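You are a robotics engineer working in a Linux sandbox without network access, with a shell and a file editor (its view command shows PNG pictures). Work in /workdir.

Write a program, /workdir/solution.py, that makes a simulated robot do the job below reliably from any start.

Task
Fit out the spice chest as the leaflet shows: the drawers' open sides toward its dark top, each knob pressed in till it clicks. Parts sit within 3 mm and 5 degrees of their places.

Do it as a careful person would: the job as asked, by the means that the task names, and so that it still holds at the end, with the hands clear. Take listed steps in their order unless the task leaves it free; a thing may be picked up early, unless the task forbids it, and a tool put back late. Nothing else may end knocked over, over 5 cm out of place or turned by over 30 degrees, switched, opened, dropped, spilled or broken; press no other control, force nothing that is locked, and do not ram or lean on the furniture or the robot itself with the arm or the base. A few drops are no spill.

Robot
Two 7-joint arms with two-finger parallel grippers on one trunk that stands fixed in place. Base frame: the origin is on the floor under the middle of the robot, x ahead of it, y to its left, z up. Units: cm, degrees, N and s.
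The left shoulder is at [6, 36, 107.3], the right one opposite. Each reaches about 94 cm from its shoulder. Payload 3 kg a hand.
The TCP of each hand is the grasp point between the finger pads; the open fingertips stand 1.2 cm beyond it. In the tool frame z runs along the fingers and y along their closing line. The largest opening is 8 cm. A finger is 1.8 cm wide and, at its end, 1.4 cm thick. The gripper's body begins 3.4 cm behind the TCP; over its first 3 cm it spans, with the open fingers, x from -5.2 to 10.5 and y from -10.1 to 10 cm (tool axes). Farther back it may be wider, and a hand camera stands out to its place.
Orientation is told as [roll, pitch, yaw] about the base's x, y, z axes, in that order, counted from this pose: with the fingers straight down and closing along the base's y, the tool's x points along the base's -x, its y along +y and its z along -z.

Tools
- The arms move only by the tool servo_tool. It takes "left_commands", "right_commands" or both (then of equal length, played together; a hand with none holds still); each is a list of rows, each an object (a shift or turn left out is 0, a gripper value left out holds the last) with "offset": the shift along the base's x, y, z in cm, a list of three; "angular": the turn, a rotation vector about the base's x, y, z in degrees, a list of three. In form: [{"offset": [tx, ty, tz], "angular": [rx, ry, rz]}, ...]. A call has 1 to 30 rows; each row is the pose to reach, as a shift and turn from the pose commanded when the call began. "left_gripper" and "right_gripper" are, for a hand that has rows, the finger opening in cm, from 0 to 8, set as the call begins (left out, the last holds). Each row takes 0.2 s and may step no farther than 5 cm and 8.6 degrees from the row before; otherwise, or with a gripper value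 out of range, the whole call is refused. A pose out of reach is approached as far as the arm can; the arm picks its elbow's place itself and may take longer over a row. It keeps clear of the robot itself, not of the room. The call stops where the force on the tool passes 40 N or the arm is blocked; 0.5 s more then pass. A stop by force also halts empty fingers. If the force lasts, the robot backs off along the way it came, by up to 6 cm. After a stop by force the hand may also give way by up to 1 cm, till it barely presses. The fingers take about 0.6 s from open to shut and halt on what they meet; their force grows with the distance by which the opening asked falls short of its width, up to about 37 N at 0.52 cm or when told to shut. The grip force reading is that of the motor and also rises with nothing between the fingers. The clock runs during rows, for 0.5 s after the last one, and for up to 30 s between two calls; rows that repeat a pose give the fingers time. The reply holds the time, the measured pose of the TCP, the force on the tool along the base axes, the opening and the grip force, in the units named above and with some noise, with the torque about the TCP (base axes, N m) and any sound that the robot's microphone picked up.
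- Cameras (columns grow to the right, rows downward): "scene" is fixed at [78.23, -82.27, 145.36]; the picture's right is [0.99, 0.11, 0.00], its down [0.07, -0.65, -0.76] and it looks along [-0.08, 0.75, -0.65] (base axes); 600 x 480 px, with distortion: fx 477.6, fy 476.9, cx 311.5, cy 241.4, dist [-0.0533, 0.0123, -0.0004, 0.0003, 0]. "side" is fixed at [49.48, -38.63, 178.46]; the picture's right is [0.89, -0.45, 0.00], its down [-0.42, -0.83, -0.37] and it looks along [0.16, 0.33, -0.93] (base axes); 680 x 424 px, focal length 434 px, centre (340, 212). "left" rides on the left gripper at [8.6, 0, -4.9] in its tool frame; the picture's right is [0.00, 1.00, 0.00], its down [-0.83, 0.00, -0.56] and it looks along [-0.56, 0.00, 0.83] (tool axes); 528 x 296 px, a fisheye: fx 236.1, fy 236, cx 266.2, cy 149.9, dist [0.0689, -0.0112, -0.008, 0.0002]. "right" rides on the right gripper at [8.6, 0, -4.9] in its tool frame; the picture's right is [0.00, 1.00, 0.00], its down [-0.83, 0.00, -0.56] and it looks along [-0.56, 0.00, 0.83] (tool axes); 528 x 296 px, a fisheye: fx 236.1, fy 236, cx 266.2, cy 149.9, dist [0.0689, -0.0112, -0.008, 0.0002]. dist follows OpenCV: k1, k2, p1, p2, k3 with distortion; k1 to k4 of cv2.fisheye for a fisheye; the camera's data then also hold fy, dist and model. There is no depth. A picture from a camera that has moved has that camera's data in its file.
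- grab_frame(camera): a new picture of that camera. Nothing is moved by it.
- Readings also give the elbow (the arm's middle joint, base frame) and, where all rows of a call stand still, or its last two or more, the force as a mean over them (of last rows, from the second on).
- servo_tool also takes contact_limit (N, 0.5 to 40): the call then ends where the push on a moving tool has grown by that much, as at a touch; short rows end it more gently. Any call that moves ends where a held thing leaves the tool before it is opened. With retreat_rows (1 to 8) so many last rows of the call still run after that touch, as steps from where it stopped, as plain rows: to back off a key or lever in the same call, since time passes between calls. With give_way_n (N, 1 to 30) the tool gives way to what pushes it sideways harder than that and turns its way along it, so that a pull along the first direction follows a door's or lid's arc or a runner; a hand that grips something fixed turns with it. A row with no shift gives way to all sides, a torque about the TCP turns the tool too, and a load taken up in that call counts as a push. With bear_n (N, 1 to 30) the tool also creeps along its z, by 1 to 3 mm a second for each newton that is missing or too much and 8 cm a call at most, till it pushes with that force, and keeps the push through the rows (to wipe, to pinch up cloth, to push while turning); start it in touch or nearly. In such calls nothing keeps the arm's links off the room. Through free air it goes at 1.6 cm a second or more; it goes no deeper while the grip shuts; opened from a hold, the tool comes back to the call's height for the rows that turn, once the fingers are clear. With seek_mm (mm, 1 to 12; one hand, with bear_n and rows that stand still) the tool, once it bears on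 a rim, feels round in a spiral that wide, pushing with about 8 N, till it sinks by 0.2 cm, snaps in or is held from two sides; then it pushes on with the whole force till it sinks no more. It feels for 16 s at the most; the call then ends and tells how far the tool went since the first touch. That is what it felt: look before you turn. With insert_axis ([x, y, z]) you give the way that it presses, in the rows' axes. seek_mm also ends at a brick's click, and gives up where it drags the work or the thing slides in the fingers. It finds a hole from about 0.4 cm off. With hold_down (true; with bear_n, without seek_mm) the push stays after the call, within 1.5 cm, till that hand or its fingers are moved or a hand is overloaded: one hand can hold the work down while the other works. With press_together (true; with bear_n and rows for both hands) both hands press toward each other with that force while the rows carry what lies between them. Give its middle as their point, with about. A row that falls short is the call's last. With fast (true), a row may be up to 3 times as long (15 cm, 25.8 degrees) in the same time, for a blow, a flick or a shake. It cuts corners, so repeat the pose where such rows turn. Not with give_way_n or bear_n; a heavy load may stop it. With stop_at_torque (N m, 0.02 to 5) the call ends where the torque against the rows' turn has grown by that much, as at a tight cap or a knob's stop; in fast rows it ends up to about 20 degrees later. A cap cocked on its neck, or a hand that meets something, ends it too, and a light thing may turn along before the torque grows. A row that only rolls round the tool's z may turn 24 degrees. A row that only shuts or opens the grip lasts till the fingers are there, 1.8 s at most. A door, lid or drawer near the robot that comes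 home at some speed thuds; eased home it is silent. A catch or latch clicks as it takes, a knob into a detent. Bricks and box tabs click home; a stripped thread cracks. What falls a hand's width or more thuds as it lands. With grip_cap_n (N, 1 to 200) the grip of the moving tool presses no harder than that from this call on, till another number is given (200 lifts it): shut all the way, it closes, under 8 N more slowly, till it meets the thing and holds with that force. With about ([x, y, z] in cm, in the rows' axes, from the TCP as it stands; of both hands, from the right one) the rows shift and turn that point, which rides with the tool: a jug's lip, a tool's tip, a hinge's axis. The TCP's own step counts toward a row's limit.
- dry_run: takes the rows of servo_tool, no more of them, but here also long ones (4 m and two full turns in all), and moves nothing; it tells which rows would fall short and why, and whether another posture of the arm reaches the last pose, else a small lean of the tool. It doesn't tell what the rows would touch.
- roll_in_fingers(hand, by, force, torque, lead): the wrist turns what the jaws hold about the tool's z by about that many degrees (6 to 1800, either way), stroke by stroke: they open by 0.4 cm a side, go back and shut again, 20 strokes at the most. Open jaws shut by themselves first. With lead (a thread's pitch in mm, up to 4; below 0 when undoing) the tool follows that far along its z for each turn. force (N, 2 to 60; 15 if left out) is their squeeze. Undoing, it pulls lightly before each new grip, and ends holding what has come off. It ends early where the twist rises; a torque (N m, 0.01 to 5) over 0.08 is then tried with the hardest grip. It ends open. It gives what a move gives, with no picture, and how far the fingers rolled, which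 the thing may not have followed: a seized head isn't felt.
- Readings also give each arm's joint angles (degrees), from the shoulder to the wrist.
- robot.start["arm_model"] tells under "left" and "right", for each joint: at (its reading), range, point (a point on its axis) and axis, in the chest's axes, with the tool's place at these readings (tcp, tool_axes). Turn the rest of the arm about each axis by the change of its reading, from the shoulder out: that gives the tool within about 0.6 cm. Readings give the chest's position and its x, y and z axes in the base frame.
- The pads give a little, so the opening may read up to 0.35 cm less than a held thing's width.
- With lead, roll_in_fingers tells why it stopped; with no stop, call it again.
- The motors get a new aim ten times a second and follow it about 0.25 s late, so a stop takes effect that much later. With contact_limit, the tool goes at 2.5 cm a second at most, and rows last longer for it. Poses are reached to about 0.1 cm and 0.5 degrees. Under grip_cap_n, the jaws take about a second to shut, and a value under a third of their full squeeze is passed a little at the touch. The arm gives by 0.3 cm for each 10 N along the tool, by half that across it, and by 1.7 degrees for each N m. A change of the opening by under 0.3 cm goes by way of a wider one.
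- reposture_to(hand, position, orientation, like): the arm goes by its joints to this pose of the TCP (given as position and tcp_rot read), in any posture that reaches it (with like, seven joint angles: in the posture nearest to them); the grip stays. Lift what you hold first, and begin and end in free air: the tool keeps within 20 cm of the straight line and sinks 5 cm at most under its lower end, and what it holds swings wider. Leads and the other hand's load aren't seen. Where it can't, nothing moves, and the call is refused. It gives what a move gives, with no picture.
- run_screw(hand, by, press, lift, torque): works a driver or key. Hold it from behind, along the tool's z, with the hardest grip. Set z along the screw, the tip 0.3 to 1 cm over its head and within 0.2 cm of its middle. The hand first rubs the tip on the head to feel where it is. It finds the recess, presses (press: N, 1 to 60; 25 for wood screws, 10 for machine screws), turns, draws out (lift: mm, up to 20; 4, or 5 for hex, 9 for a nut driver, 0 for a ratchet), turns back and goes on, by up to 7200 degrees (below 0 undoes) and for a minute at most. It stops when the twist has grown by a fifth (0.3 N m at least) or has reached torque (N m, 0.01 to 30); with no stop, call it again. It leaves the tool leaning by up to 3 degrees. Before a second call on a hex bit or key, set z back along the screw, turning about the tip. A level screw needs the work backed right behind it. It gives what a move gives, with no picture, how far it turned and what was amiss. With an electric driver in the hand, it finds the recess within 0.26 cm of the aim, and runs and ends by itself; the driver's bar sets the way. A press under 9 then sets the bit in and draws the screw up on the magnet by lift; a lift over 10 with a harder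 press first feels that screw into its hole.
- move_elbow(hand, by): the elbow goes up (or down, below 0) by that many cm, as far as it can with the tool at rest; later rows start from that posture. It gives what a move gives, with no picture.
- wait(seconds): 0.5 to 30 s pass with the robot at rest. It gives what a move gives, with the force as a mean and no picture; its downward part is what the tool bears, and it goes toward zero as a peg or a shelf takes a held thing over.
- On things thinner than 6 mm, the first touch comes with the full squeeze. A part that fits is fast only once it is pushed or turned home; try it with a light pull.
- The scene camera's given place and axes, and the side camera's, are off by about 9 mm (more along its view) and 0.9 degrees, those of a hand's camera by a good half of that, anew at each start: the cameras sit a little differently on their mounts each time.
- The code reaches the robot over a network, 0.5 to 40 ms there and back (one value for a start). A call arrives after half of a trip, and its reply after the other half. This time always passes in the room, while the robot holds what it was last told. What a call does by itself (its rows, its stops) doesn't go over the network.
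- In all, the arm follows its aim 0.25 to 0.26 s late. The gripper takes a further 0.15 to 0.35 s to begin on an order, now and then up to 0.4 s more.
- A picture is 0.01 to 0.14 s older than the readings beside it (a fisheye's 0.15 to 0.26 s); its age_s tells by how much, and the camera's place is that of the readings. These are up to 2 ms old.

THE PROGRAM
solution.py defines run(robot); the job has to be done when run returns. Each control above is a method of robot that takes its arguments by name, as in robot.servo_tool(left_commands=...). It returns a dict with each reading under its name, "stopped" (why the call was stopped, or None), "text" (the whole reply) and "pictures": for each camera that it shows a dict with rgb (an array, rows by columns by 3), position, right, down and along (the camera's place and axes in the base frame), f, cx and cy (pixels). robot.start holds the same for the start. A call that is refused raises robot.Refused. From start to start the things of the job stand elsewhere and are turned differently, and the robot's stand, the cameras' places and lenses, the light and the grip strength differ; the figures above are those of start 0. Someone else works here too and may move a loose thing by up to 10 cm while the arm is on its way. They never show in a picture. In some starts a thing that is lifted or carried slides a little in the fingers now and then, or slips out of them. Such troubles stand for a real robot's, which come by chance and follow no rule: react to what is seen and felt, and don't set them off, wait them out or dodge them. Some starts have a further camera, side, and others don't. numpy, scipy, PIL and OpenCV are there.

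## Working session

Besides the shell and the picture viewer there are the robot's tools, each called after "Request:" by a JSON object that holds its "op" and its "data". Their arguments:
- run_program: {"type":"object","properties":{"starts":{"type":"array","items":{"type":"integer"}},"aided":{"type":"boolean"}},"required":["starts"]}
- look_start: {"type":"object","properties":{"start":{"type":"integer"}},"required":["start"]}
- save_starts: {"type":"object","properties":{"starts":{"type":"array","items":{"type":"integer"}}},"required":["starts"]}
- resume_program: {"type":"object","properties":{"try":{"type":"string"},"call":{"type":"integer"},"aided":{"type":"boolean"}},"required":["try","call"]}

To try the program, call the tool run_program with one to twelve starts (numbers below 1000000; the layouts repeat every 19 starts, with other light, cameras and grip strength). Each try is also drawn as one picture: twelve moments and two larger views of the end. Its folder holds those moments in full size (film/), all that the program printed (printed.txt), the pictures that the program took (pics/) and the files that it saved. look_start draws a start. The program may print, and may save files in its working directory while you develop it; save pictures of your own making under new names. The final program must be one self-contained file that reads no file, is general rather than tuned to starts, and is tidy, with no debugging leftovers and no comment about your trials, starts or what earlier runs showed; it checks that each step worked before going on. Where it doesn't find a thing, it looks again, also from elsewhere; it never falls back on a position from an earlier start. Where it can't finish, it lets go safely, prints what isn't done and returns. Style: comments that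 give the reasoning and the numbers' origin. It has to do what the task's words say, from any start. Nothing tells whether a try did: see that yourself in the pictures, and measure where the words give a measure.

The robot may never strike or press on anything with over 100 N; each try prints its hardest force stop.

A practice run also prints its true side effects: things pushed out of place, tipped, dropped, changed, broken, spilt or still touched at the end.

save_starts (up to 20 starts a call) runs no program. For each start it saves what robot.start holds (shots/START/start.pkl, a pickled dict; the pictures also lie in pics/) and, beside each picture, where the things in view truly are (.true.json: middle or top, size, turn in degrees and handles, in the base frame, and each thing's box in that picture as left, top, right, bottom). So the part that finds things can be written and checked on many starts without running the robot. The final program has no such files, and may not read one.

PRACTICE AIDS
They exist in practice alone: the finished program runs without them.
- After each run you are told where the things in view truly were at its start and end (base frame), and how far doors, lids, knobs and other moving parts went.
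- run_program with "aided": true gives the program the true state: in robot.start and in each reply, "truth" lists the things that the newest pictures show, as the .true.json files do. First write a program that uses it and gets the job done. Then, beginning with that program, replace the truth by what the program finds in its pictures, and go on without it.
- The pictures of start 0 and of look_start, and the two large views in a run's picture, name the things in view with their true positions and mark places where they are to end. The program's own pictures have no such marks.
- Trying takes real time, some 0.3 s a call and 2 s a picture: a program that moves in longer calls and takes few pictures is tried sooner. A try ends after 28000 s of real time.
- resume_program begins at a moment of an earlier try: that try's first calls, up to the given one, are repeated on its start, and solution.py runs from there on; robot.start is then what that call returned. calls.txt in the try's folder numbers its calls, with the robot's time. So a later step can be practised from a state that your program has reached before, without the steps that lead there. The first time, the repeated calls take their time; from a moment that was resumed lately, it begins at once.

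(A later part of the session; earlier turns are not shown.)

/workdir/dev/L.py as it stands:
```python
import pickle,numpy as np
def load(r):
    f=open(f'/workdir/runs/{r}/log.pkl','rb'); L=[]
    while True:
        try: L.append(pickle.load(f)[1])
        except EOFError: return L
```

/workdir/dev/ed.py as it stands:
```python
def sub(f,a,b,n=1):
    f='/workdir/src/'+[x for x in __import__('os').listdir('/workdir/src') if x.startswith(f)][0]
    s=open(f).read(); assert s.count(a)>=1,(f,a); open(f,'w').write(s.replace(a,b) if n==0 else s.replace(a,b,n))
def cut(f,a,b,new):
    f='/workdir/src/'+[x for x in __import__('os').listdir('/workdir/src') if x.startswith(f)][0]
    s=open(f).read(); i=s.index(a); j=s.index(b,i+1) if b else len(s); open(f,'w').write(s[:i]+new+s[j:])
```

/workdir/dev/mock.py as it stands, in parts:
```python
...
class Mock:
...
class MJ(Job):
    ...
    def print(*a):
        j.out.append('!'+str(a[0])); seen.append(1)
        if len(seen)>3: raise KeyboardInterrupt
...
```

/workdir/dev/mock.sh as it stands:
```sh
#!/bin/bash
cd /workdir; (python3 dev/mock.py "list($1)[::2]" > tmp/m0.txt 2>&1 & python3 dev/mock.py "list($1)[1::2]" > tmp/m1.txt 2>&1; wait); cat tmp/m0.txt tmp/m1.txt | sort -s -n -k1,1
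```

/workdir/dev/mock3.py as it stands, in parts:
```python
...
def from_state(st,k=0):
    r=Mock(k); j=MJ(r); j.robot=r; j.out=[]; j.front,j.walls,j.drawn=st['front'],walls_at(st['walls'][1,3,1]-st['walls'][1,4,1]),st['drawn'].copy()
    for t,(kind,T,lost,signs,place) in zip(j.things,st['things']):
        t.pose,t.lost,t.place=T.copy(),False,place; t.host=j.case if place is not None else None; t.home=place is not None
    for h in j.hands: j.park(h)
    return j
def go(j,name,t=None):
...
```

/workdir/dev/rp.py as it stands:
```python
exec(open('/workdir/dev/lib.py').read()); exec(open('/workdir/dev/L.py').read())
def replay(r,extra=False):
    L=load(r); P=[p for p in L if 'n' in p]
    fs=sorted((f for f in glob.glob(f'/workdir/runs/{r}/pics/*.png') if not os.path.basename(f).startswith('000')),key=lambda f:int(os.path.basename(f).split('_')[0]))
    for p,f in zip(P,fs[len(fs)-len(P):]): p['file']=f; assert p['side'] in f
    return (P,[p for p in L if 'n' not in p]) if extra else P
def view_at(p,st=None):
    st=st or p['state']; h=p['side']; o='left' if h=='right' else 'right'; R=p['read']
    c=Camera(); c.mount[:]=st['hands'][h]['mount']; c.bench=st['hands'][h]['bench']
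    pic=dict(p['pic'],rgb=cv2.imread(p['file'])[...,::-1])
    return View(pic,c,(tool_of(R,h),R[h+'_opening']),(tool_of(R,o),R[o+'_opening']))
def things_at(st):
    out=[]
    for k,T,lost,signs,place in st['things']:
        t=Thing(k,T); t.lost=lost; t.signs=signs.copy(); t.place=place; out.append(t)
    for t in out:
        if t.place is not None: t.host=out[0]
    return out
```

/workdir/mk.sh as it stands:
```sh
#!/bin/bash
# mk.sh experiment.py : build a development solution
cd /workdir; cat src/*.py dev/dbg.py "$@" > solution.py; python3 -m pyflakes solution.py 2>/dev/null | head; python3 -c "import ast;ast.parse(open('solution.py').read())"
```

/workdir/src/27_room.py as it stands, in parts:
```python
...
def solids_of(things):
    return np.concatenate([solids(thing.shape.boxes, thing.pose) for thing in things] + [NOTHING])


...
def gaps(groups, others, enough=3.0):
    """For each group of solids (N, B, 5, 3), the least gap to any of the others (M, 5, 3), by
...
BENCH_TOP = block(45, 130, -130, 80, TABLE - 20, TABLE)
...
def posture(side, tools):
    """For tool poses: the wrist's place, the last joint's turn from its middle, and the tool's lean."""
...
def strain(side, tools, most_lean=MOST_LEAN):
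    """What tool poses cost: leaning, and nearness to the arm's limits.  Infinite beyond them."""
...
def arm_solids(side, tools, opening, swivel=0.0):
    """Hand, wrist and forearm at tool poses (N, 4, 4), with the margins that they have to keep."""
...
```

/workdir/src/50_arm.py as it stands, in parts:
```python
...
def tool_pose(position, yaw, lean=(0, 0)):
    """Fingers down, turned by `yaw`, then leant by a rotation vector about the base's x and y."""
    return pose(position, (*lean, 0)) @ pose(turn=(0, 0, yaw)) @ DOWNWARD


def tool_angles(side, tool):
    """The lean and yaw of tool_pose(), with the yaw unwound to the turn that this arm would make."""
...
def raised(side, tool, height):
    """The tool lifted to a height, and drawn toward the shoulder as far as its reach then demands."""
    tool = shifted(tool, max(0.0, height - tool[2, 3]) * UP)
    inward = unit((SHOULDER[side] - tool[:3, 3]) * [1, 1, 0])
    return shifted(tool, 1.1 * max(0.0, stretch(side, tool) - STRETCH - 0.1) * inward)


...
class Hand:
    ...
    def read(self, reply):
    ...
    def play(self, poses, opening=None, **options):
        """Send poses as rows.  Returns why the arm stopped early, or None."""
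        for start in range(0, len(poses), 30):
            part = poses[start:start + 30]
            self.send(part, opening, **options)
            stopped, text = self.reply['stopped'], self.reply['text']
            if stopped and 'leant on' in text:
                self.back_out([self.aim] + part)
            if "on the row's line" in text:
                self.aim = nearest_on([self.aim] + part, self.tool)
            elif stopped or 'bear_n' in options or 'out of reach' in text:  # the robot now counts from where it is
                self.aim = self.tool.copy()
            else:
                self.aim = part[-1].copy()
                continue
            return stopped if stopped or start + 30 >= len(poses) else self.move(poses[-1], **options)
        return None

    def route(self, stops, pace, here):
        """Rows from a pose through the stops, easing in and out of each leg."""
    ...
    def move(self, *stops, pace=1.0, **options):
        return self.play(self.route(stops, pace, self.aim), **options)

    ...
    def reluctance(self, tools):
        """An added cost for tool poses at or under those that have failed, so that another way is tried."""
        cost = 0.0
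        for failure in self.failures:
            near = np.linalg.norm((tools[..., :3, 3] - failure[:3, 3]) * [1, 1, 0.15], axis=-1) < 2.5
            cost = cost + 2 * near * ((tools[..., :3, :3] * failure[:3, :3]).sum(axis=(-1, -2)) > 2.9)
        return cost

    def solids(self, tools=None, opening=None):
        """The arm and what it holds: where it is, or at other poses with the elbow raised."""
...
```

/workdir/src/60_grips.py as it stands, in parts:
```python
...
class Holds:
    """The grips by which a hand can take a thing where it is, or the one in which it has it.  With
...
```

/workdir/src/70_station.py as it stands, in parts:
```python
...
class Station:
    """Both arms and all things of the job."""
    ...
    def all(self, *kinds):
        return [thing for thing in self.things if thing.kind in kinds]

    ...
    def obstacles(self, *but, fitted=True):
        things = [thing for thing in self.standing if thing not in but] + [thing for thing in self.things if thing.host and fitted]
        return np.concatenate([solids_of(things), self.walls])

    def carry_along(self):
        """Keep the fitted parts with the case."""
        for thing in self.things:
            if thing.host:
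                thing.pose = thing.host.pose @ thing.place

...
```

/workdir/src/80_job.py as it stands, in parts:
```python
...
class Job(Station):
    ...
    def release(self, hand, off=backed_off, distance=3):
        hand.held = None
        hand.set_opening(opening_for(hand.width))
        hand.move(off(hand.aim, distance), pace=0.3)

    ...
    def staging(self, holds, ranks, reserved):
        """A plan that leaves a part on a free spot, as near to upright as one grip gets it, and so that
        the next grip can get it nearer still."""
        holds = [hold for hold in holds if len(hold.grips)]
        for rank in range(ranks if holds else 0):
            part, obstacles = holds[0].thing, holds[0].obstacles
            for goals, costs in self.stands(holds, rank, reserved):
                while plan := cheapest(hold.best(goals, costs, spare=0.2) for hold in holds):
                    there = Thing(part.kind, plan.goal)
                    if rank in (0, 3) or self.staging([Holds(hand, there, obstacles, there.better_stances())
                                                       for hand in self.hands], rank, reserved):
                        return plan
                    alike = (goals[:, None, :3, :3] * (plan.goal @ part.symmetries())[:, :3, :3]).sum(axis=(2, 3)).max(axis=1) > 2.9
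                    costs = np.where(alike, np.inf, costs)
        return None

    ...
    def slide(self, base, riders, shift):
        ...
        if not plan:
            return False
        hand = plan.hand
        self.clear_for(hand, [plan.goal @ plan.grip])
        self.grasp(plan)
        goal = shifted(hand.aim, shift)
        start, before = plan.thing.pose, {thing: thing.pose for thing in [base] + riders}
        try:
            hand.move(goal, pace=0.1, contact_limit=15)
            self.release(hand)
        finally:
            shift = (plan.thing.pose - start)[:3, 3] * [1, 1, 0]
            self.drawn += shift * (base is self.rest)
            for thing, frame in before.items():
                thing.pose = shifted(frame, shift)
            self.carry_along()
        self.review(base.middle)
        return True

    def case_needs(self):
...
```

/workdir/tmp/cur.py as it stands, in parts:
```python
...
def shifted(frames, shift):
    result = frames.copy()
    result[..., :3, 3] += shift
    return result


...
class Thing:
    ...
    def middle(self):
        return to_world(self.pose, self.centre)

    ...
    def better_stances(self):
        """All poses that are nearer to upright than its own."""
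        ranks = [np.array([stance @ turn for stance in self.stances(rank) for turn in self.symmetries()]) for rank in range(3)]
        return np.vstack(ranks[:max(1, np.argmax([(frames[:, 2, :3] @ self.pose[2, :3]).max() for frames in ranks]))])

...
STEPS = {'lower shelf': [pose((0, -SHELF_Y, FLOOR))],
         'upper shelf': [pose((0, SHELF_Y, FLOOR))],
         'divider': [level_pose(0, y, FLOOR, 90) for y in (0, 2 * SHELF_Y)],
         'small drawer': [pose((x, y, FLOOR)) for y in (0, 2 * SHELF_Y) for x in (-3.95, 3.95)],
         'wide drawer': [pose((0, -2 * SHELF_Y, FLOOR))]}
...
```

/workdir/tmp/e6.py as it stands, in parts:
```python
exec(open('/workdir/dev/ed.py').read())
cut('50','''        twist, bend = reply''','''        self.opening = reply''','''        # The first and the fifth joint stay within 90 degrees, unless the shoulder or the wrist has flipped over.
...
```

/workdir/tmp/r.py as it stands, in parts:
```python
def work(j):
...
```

```bash
cd /workdir && cat > tmp/e.py <<'E'
exec(open('/workdir/dev/ed.py').read())
sub('50',"if stopped and 'leant on' in text:","if stopped and 'blocked' in stopped:")
sub('80','''            hand.move(goal, pace=0.1, contact_limit=15)
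            self.release(hand)
        finally:''','''            hand.move(goal, pace=0.1, contact_limit=15)
        finally:''')
sub('80','''                thing.pose = shifted(frame, shift)
            self.carry_along()
''','''                thing.pose = shifted(frame, shift)
            self.carry_along()
            if hand.held:
                self.release(hand)
''')
E
python3 tmp/e.py; ./mk.sh; python3 dev/mock3.py 025_start89:69 025_start95:106 025_start89:63| cut -c1-400; dev/mock.sh "range(19)" | cut -c1-110
```

```text
FAIL 025_start89:69 sd [ 84. -27. 76.] up[0. 1. 0.] cpu19 Rsd38°(15.5) >[79,-29 x90] !the right hand did not arrive:  >[79,-29 x90] !the right hand did not arrive:  >[79,-29 x90] !the right hand did not arrive:  
OK 025_start95:106 wd [ 67. -36. 76.] up[-0. 1. 0.] cpu9 Rwd7°(10.9) =>Lwd45°(10.9) 
0 OK cpu24 t483 n241 Rsd >[70,-42] Lsd >[62,40] Rc ~case[-12,0] Lls8° Lus Ld Ld Rsd Rsd Lsd Rsd Rwd Lk Lk Lk8°
1 OK cpu24 t425 n213 Lc ~case[-5,0] Lus ~rest[-1,0] Lls Lus Ld Ld Rsd Rsd Rsd Rsd12°sk10(4.7) Rwd8° Lk nw Lk n
2 OK cpu14 t449 n227 Rwd >[62,-22] Lc ~case[-4,0] Lus ~rest[-4,1] Lls Lus Ld Ld Rsd Rsd Rsd Rsd Rwd8° Lk Lk Lk
3 OK cpu16 t501 n240 Rsd >[78,-38] Rk23°(5.6) >[68,20] Lc8° ~case[-11,-12] Lus ~rest[-3,1] Lls4°sk4 Lus Ld Ld 
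4 OK cpu16 t430 n211 Lus ~rest[-5,1] Lls Lus ~rest[1,0] Lus Ld Ld Rsd Rsd Rsd8° Rsd15°x Rwd Lk nw Lk Lk Lk Lk8
5 OK cpu17 t454 n226 Rk22°(4.1) >[60,-34] Lc ~case[-3,-1] Lus ~rest[-2,0] Lls Lus Ld Ld Rsd Rsd Rsd8° Rsd15°x 
6 OK cpu17 t491 n241 Rk >[66,-34] nw Lk >[70,42] nw Lc ~case[-7,0] Lls Lus Ld Ld Rsd Rsd Rsdx Rsd15°x Lwd8° Rk
7 OK cpu14 t409 n206 Lc ~case[-4,-2] Lus ~rest[-3,0] Lls8° Lus Ld Ld Lsd Rsd Rsd Rsd15°x(3.4) Rwd Lk nw Lk nw 
8 OK cpu13 t456 n231 Lus ~rest[-3,0] Lls Lus Ld Ld Rsd Rsd Rsd Rsd15°x Rwd Lk Lk Lk Rk Rc(5.0) ~case[-1,-12] L
9 OK cpu18 t491 n234 Rsd >[62,-36] Rsd >[72,-44] Lc ~case[-4,-3] Lls Lus Ld Ld Rsd Rsd Rsdx Rsdx Rwd9°sk5 Lk L
10 OK cpu15 t450 n219 Rwd >[66,-44] Lc ~case[-5,0] Lls Lus Ld Ld Rsd Rsd Rsd Rsd31°sk10(7.7) >[80,-22] Rsd8° R
11 OK cpu20 t467 n236 Lk8° >[60,46] nw Lus ~rest[-5,0] Lls Lus ~rest[1,0] Lus Ld Ld Rsd Rsd Rsd8° Rsdx Rwd Lk 
12 OK cpu15 t472 n229 Rk23°(4.6) >[60,-26] Lc ~case[-4,-2] Lus ~rest[-1,1] Lls8° Lus Ld Ld Lsd Rsd Rsd15°x Rsd
13 OK cpu15 t466 n223 Rwd >[62,-30] Lc ~case[-5,0] Lls8° Lus Ld Ld Lsd Rsd Rsd Rsd25°sk10(7.2) Rwd Lk nw Lk Lk
14 OK cpu15 t401 n201 Lus ~rest[-3,0] Lls8° Lus Ld Ld Rsd Rsd Rsd15°(3.9) Rsd30°x(8.5) Rwd Lk nw Lk Lk nw Lk n
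15 OK cpu16 t522 n256 Lk >[70,42] nw Rk30°(8.4) >[64,-46] nw Rk >[78,-36] nw Lc ~case[-7,0] Lus ~rest[-2,2] Ll
16 OK cpu15 t446 n232 Rsd >[80,-48] nw Lk >[72,34] nw Rc ~case[-10,1] Lus ~rest[-1,1] Lls8° Lus Ld Ld Rsd Rsd 
17 OK cpu17 t497 n246 Lk23°(4.3) >[76,42] nw Rk8° >[76,-44] nw Lc ~case[-6,0] Lus ~rest[-4,0] Lls Lus Ld Ld Rs
18 OK cpu14 t451 n216 Rwd >[62,-24] Rsd >[66,-40] Lc ~case[-9,-11] Lls Lus Ld Ld8° Rsd Rsd Rsd7° Rsd8°x nw RwdTraceback (most recent call last):
  File "/workdir/dev/mock3.py", line 26, in <module>
    run,i=a.split(':'); go(from_state([p for p in load(run) if p.get('i')==int(i)][0]['state']),a)
                        ~~^^^^^^^^^^^^^^^^^^^^^^^^^^^^^^^^^^^^^^^^^^^^^^^^^^^^^^^^^^^^^^^^^^^^^^^^
  File "/workdir/dev/mock3.py", line 12, in go
    t0=time.time(); seen=[]; t=t or [t for t in j.standing if not t.upright][0]; j.dropped=t
                                    ~~~~~~~~~~~~~~~~~~~~~~~~~~~~~~~~~~~~~~~~^^^
IndexError: list index out of range
```

```bash
cd /workdir && cat dev/mock.py | cut -c1-220; cat > tmp/m.py <<'E'
import sys; sys.argv=sys.argv[:1]; exec(open('/workdir/dev/mock3.py').read())
j=from_state([p for p in load('025_start89') if p.get('i')==69][0]['state'])
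w=Station.way
def way(s,hand,target,opening):
    r=w(s,hand,target,opening)
    if not r:
        builtins.print('NOWAY',hand.side,hand.aim[:3,3],tool_angles(hand.side,hand.aim),'->',target[:3,3],tool_angles(hand.side,target))
        fixed, arm = np.concatenate([s.obstacles()[:-len(s.walls)], BENCH_TOP]), hand.other.solids()[0]
        builtins.print(gaps(hand.solids([hand.aim, target], opening), fixed))
        for height in (0,85,90,97,104):
            first, last = raised(hand.side, hand.aim, height), raised(hand.side, target, height)
            for a,b in((hand.aim,first),(first,last),(last,target)):
                body = hand.solids([a] + hand.route([b], 0.4, a), opening)
                builtins.print(height,gaps(body,fixed).min().round(2),gaps(body,arm).min().round(2),gaps(body,s.walls).min().round(2),end=' | ')
            builtins.print()
    return r
Station.way=way
go(j,'x')
E
python3 tmp/m.py | cut -c1-250 | head -20
```

```text
exec(open('/workdir/dev/lib.py').read())
Ls=pickle.load(open('/workdir/dev/layouts.pkl','rb'))
def short(t): return ''.join(w[0] for w in t.kind.split())
class Mock:
    class Refused(Exception): pass
    def __init__(s,k):
        st=pickle.load(open(f'/workdir/shots/{k%19}/start.pkl','rb')); s.T={h:tool_of(st,h) for h in('left','right')}; s.o={'left':8.,'right':8.}; s.t=0; s.w=0; s.n=0; s.start=s.reply(); s.notes=[]
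    def reply(s):
        r={'text':'','stopped':None,'time':s.t}
        for h in s.T:
            r[h+'_position']=s.T[h][:3,3].copy(); r[h+'_tcp_rot']=Rotation.from_matrix((s.T[h]@DOWNWARD)[:3,:3]).as_euler('xyz',degrees=True); r[h+'_force']=[0,0,0]; r[h+'_opening']=s.o[h]; r[h+'_elbow']=SHOULDER[h]+30*U
        return r
    def move_elbow(s,**k): return s.reply()
    def wait(s,seconds): s.t+=seconds; return s.reply()
    def servo_tool(s,**k):
        s.n+=1
        for h in s.T:
            if h+'_commands' in k:
                T0=s.T[h]; prev=T0
                if h+'_gripper' in k: s.o[h]=k[h+'_gripper'] or s.w; s.w=0
                for r in k[h+'_commands']:
                    T=pose(T0[:3,3]+r['offset'],r['angular']); T[:3,:3]=T[:3,:3]@T0[:3,:3]; s.t+=.2
                    assert np.linalg.norm(T[:3,3]-prev[:3,3])<5 and np.linalg.norm(turn_between(prev,T))<8.6
                    if stretch(h,T)>71.9: s.notes.append(f'stretch{stretch(h,T):.1f}')
                    if abs(posture(h,T)[1])>162: s.notes.append(f'roll{posture(h,T)[1]:.0f}')
                    prev=T
                s.T[h]=T; s.t+=.5
        return s.reply()
def layout(k):
    th=truth_things([Ls[k%19]])
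    if not any(t.kind=='rest' for t in th):
        u=[t for t in th if t.kind=='upper shelf'][0]; th.append(Thing('rest',shifted(u.pose,-.7*UP)))
    if k>=19:   # perturbed copies
        rng=np.random.default_rng(k)
        for t in th:
            if t.kind in('case','knob') or 'drawer' in t.kind:
                for _ in range(30):
                    p=t.pose; t.pose=shifted(p@level_pose(0,0,0,rng.uniform(-180,180) if t.kind!='case' else rng.choice([0,0,90,-90,180])+rng.uniform(-30,30)),np.r_[rng.uniform(-6,6,2),0])
                    if gaps(solids(t.bounds,t.pose)[None],np.concatenate([solids(o.bounds,o.pose) for o in th if o is not t]))[0]>1.5 and t.corners[:,0].min()>53.5 and min(np.linalg.norm(t.middle-SHOULDER[s]) for s in SH
                    t.pose=p
    return th
class MJ(Job):
    def survey(s):
        for t in layout(s.k):
            m=[x for x in s.all(t.kind) if x.lost][0]; m.pose,m.lost=t.pose,False
        for h in s.hands: s.park(h)
        s.front,left=pickle.load(open('/workdir/dev/edges.pkl','rb'))[s.k%19]; s.walls=walls_at(left-.5)
    def confirm(s,*a): return 1
    def gauge(s,*a): return 1
    def review(s,p): pass
    def press(s,h,p): p.home=True
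    def inspect(s): pass
    def pinch(s,plan,ready,off):
        h=plan.hand; T=plan.thing.pose@plan.pick; sk=np.linalg.norm(turn_between(plan.pick,plan.grip)); ln=posture(h.side,T)[2]
        s.out.append(('=>' if h.other.held else '')+f'{h.side[0].upper()}{short(plan.thing)}'+(f'{ln:.0f}°' if ln>1 else '')+(f'sk{sk:.0f}' if sk>1 else '')+('x' if plan.width>6.9 else '')+(f'({plan.cost:.1f})' if plan.c
        s.robot.w=plan.width; Job.pinch(s,plan,ready,off)
    def drag(s,t):
        m=t.middle; ok=Job.drag(s,t)
        if ok:
            s.out.append(f'drag{(t.middle-m)[:2].round()}'); t.lost=False
            if gaps(solids(t.bounds,t.bedded()[0])[None],s.obstacles(t))[0]>-.1: t.pose=t.bedded()[0]
        return ok
    def put_down(s,h,g): s.out.append(f'>[{g[0,3]:.0f},{g[1,3]:.0f}'+(' '+'xyz'[np.abs(g[2,:3]).argmax()]+str(round(tilt_of(g))) if tilt_of(g)>1 else '')+']'); Job.put_down(s,h,g)
    def slide(s,b,r,sh):
        ok=Job.slide(s,b,r,sh)
        if ok: s.out.append(f'~{b.kind}[{sh[0]:.0f},{sh[1]:.0f}]')
        return ok
    def watch(s,*a):
        w=Job.watch(s,*a)
        if not w: s.out.append('nw')
        return w
support=lambda *a:(1,50)
Hand.look=lambda s:s.read(s.robot.wait(.6))
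if __name__=='__main__':
  for k in eval(sys.argv[1]):
    r=Mock(k); j=MJ(r); j.k=k; j.robot=r; j.out=[]; t0=time.time()
    import builtins; seen=[]
    def print(*a):
        j.out.append('!'+str(a[0])); seen.append(1)
        if len(seen)>3: raise KeyboardInterrupt
    try: j.work()
    except KeyboardInterrupt: pass
    builtins.print(k,'OK' if all(t.host for t in j.all(*STEPS)) else 'FAIL',f'cpu{time.time()-t0:.0f} t{r.t:.0f} n{r.n}',' '.join(j.out),sorted(set(r.notes))[::3] or '',flush=True)
NOWAY right [ 80.972 -27.248  79.667] [ -0.688 -37.494 178.948] -> [ 75.359 -26.641  82.94 ] [ 37.123 -37.123  45.   ]
[ 0.208 -0.315]
0 0.21 3.0 3.0 | 0 -0.99 3.0 3.0 | 0 -0.31 3.0 3.0 | 
85 0.21 3.0 3.0 | 85 -0.03 3.0 3.0 | 85 -0.54 3.0 3.0 | 
90 0.21 3.0 3.0 | 90 3.0 3.0 3.0 | 90 -0.54 3.0 3.0 | 
97 0.21 3.0 3.0 | 97 3.0 3.0 3.0 | 97 -0.54 3.0 3.0 | 
104 0.21 3.0 3.0 | 104 3.0 3.0 3.0 | 104 -0.54 3.0 3.0 | 
NOWAY right [ 80.972 -27.248  79.667] [ -0.688 -37.494 178.948] -> [ 75.359 -26.641  82.94 ] [ 37.123 -37.123  45.   ]
[ 0.208 -0.315]
0 0.21 3.0 3.0 | 0 -0.99 3.0 3.0 | 0 -0.31 3.0 3.0 | 
85 0.21 3.0 3.0 | 85 -0.03 3.0 3.0 | 85 -0.54 3.0 3.0 | 
90 0.21 3.0 3.0 | 90 3.0 3.0 3.0 | 90 -0.54 3.0 3.0 | 
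97 0.21 3.0 3.0 | 97 3.0 3.0 3.0 | 97 -0.54 3.0 3.0 | 
104 0.21 3.0 3.0 | 104 3.0 3.0 3.0 | 104 -0.54 3.0 3.0 | 
NOWAY right [ 80.972 -27.248  79.667] [ -0.688 -37.494 178.948] -> [ 75.359 -26.641  82.94 ] [ 37.123 -37.123  45.   ]
[ 0.208 -0.315]
0 0.21 3.0 3.0 | 0 -0.99 3.0 3.0 | 0 -0.31 3.0 3.0 | 
85 0.21 3.0 3.0 | 85 -0.03 3.0 3.0 | 85 -0.54 3.0 3.0 | 
90 0.21 3.0 3.0 | 90 3.0 3.0 3.0 | 90 -0.54 3.0 3.0 | 
97 0.21 3.0 3.0 | 97 3.0 3.0 3.0 | 97 -0.54 3.0 3.0 | 
```

```bash
cd /workdir && cat > tmp/n.py <<'E'
exec(open('/workdir/dev/rp.py').read())
p=[p for p in load('025_start89') if p.get('i')==69][0]; th=things_at(p['state'])
for dz in (-2,-1,0,1,2,4,8):
    T=tool_pose((75.359,-26.641,82.94+dz),45,(37.123,-37.123)); A=arm_solids('right',T[None],8.0)[0]
    f=A[-1]; wr=f[3]-np.array([-4.25,0,-1.5])@f[:3]
    g=[(gaps(A[:,None],solids_of([t]),6.),t) for t in th if np.linalg.norm(t.middle[:2]-[84.2,-27.3])>1]; g,t=min(g,key=lambda x:x[0].min())
    print(dz,wr,posture('right',T)[0],'fore',A[-4,0],'axis',T[:3,2],t.kind,g.argmin()-len(g),g.min(),strain('right',T))
E
python3 tmp/n.py
```

```text
-2 [ 64.557 -45.057  88.019] [ 56.491 -34.346  90.456] fore [-0.488  0.071  0.87 ] axis [ 0.561  0.561 -0.609] small drawer -15 0.12775945663452148 6.4099748128
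-1 [ 64.69  -45.103  89.098] [ 56.482 -34.438  91.362] fore [-0.498  0.073  0.864] axis [ 0.561  0.561 -0.609] wide drawer -13 0.16474281251430511 6.4099748128
0 [ 62.661 -31.356 100.897] [ 56.475 -34.53   92.271] fore [-0.509  0.075  0.858] axis [ 0.561  0.561 -0.609] wide drawer -13 -0.3146556317806244 6.375059058378707
1 [ 62.509 -31.308 101.802] [ 56.469 -34.621  93.182] fore [-0.52   0.077  0.851] axis [ 0.561  0.561 -0.609] wide drawer -13 -0.5374457836151123 6.333006939178546
2 [ 62.349 -31.261 102.698] [ 56.465 -34.711  94.095] fore [-0.532  0.079  0.843] axis [ 0.561  0.561 -0.609] wide drawer -13 -0.07263632863759995 6.289238064202544
4 [ 62.005 -31.17  104.464] [ 56.462 -34.89   95.928] fore [-0.558  0.084  0.826] axis [ 0.561  0.561 -0.609] wide drawer -13 1.287627100944519 6.196647414283555
8 [ 61.232 -31.025 107.885] [ 56.471 -35.237  99.617] fore [-0.614  0.094  0.784] axis [ 0.561  0.561 -0.609] wide drawer -13 4.008153438568115 5.99209213923082
```

```bash
cd /workdir && cat > tmp/e.py <<'E'
exec(open('/workdir/dev/ed.py').read())
sub('80','''                    if rank in (0, 3) or self.staging([Holds(hand, there, obstacles, there.better_stances())
                                                       for hand in self.hands], rank, reserved):
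                        return plan
''','''                    if not plan.hand.reluctance(plan.goal @ plan.grip) and (rank in (0, 3) or self.staging(
                            [Holds(hand, there, obstacles, there.better_stances()) for hand in self.hands], rank, reserved)):
                        return plan
''')
E
python3 tmp/e.py; python3 dev/mock3.py 025_start89:69 | cut -c1-400; cat dev/mock2.py | cut -c1-200; ls -lt tmp/*.txt | head
```

```text
OK 025_start89:69 sd [ 84. -27. 76.] up[0. 1. 0.] cpu14 Rsd38°(15.5) >[79,-29 x90] !the right hand did not arrive:  >[68,-48 x90] nw Rsd37°(9.5) >[64,-48] nw Rsd 
__name__='x'; exec(open('/workdir/dev/mock.py').read())
import builtins
D=pickle.load(open('/workdir/dev/drops0.pkl','rb'))+pickle.load(open('/workdir/dev/drops1.pkl','rb'))
print=builtins.print
for name,sc,idx,front,walls in D[int(sys.argv[1])::2]:
    if sys.argv[2:] and name not in sys.argv[2:]: continue
    r=Mock(int(name[:2])); j=MJ(r); j.robot=r; j.out=[]; t0=time.time()
    kn=sc[idx][0]=='knob'
    if kn: sc=[(k,p if k in('case','knob','rest','rack') else pose((0,0,0))) for k,p in sc]
    j.things=[Thing(k,p) for k,p in sc]; j.case=j.things[0]; j.rest=j.all('rest')[0]; j.front,j.walls=front,walls_at(walls[1,3,1]-walls[1,4,1]); t=j.things[idx]
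    if abs(t.pose[2,2])>.99 and t.corners[:,2].min()<TABLE+1 and (t.kind in BOARDS or t.pose[2,2]>0): continue
    for h in j.hands: j.park(h)
    t.bed_down()
    st=f'{name} {t.kind} up{t.pose[2,:3].round(1)} low {t.corners[:,2].min()-TABLE:.1f}'
    try:
        for _ in range(7):
            if not j.regrasp(t): j.out.append('STUCK'); break
            if t.lost: j.out.append(str(t.middle.round())); break
            if t.pose[2,2]**2>.999 and (t.kind in BOARDS or t.pose[2,2]>0): break
    except Mishap as m: j.out.append('!'+str(m))
    print(st,f'cpu{time.time()-t0:.0f}',' '.join(j.out),sorted(set(r.notes))[::3] or '',flush=True)
-rw-r--r-- 1 agent agent 1383 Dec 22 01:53 tmp/m0.txt
-rw-r--r-- 1 agent agent 1316 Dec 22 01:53 tmp/m1.txt
-rw-r--r-- 1 agent agent 1361 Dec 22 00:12 tmp/d0.txt
-rw-r--r-- 1 agent agent 1086 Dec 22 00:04 tmp/d1.txt
-rw-r--r-- 1 agent agent  987 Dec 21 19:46 tmp/b.txt
-rw-r--r-- 1 agent agent  804 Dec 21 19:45 tmp/a.txt
```

```bash
cd /workdir && cat tmp/d0.txt tmp/d1.txt | cut -c1-150 > tmp/d_old.txt; (timeout 560 python3 dev/mock2.py 0 > tmp/d0.txt 2>&1 & timeout 560 python3 dev/mock2.py 1 > tmp/d1.txt 2>&1; wait); cat tmp/d0.txt tmp/d1.txt | cut -c1-150 > tmp/d_new.txt; wc -l tmp/d_old.txt tmp/d_new.txt; diff <(sed 's/cpu[0-9]*//; s/([0-9.]*)//g' tmp/d_old.txt | sort) <(sed 's/cpu[0-9]*//; s/([0-9.]*)//g' tmp/d_new.txt | sort); grep -c "STUCK\|!" tmp/d_old.txt tmp/d_new.txt
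```

```text
  25 tmp/d_old.txt
  25 tmp/d_new.txt
  50 total
12c12
< 24.2 small drawer up[-0. -1.  0.] low 0.3  Lk22° >[60,-14] nw Rsd >[62,-44] Rsd8°x >[80,-30] Rc ~case[7,-11] Lsd37° >[66,2 x90] 
---
> 24.2 small drawer up[-0. -1.  0.] low 0.3  Lk22° >[60,-14] nw Rsd >[62,-44] Rsd8°x >[80,-30] Rc ~case[7,-11] Lsd37° >[66,2 x90] n
tmp/d_old.txt:0
tmp/d_new.txt:0
```

```bash
cd /workdir && cat > tmp/b.py <<'E'
__name__='x'; exec(open('/workdir/dev/mock.py').read())
class Blocky(Mock):
    hit=0
    def servo_tool(s,**k):
        rows=k.get('right_commands',[]); z=[s.T['right'][2,3]+r['offset'][2] for r in rows]
        low=[i for i,h in enumerate(z) if h<85]
        if low and not s.hit:
            s.hit=1; k['right_commands']=rows[:low[0]+1]; r=Mock.servo_tool(s,**k); print('blocked at',s.T['right'][:3,3],len(rows),low[0])
            r['stopped']=r['text']='stopped in row 4 (right hand): the arm was blocked (forearm on something outside); the commanded pose is now the measured one'; return r
        r=Mock.servo_tool(s,**k)
        if s.hit==1: s.hit=2; print('then at',s.T['right'][:3,3])
        return r
r=Blocky(2); j=MJ(r); j.k=2; j.robot=r; j.out=[]; j.work(); print(all(t.host for t in j.all(*STEPS)),' '.join(j.out))
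E
python3 tmp/b.py; ./mk.sh; rm -rf old/src_026; cp -r src old/src_026
```

```text
blocked at [ 58.    -14.5    83.733] 4 2
then at [ 58.  -14.5  87.4]
Trouble: the right arm has touched something.
True Lwd8° >[62,-22] Lc ~case[-4,0] Lus ~rest[-4,1] Lls Lus Ld Ld Rsd Rsd Rsd Rsd Rwd8° Lk Lk Lk Lk Lk15°
```

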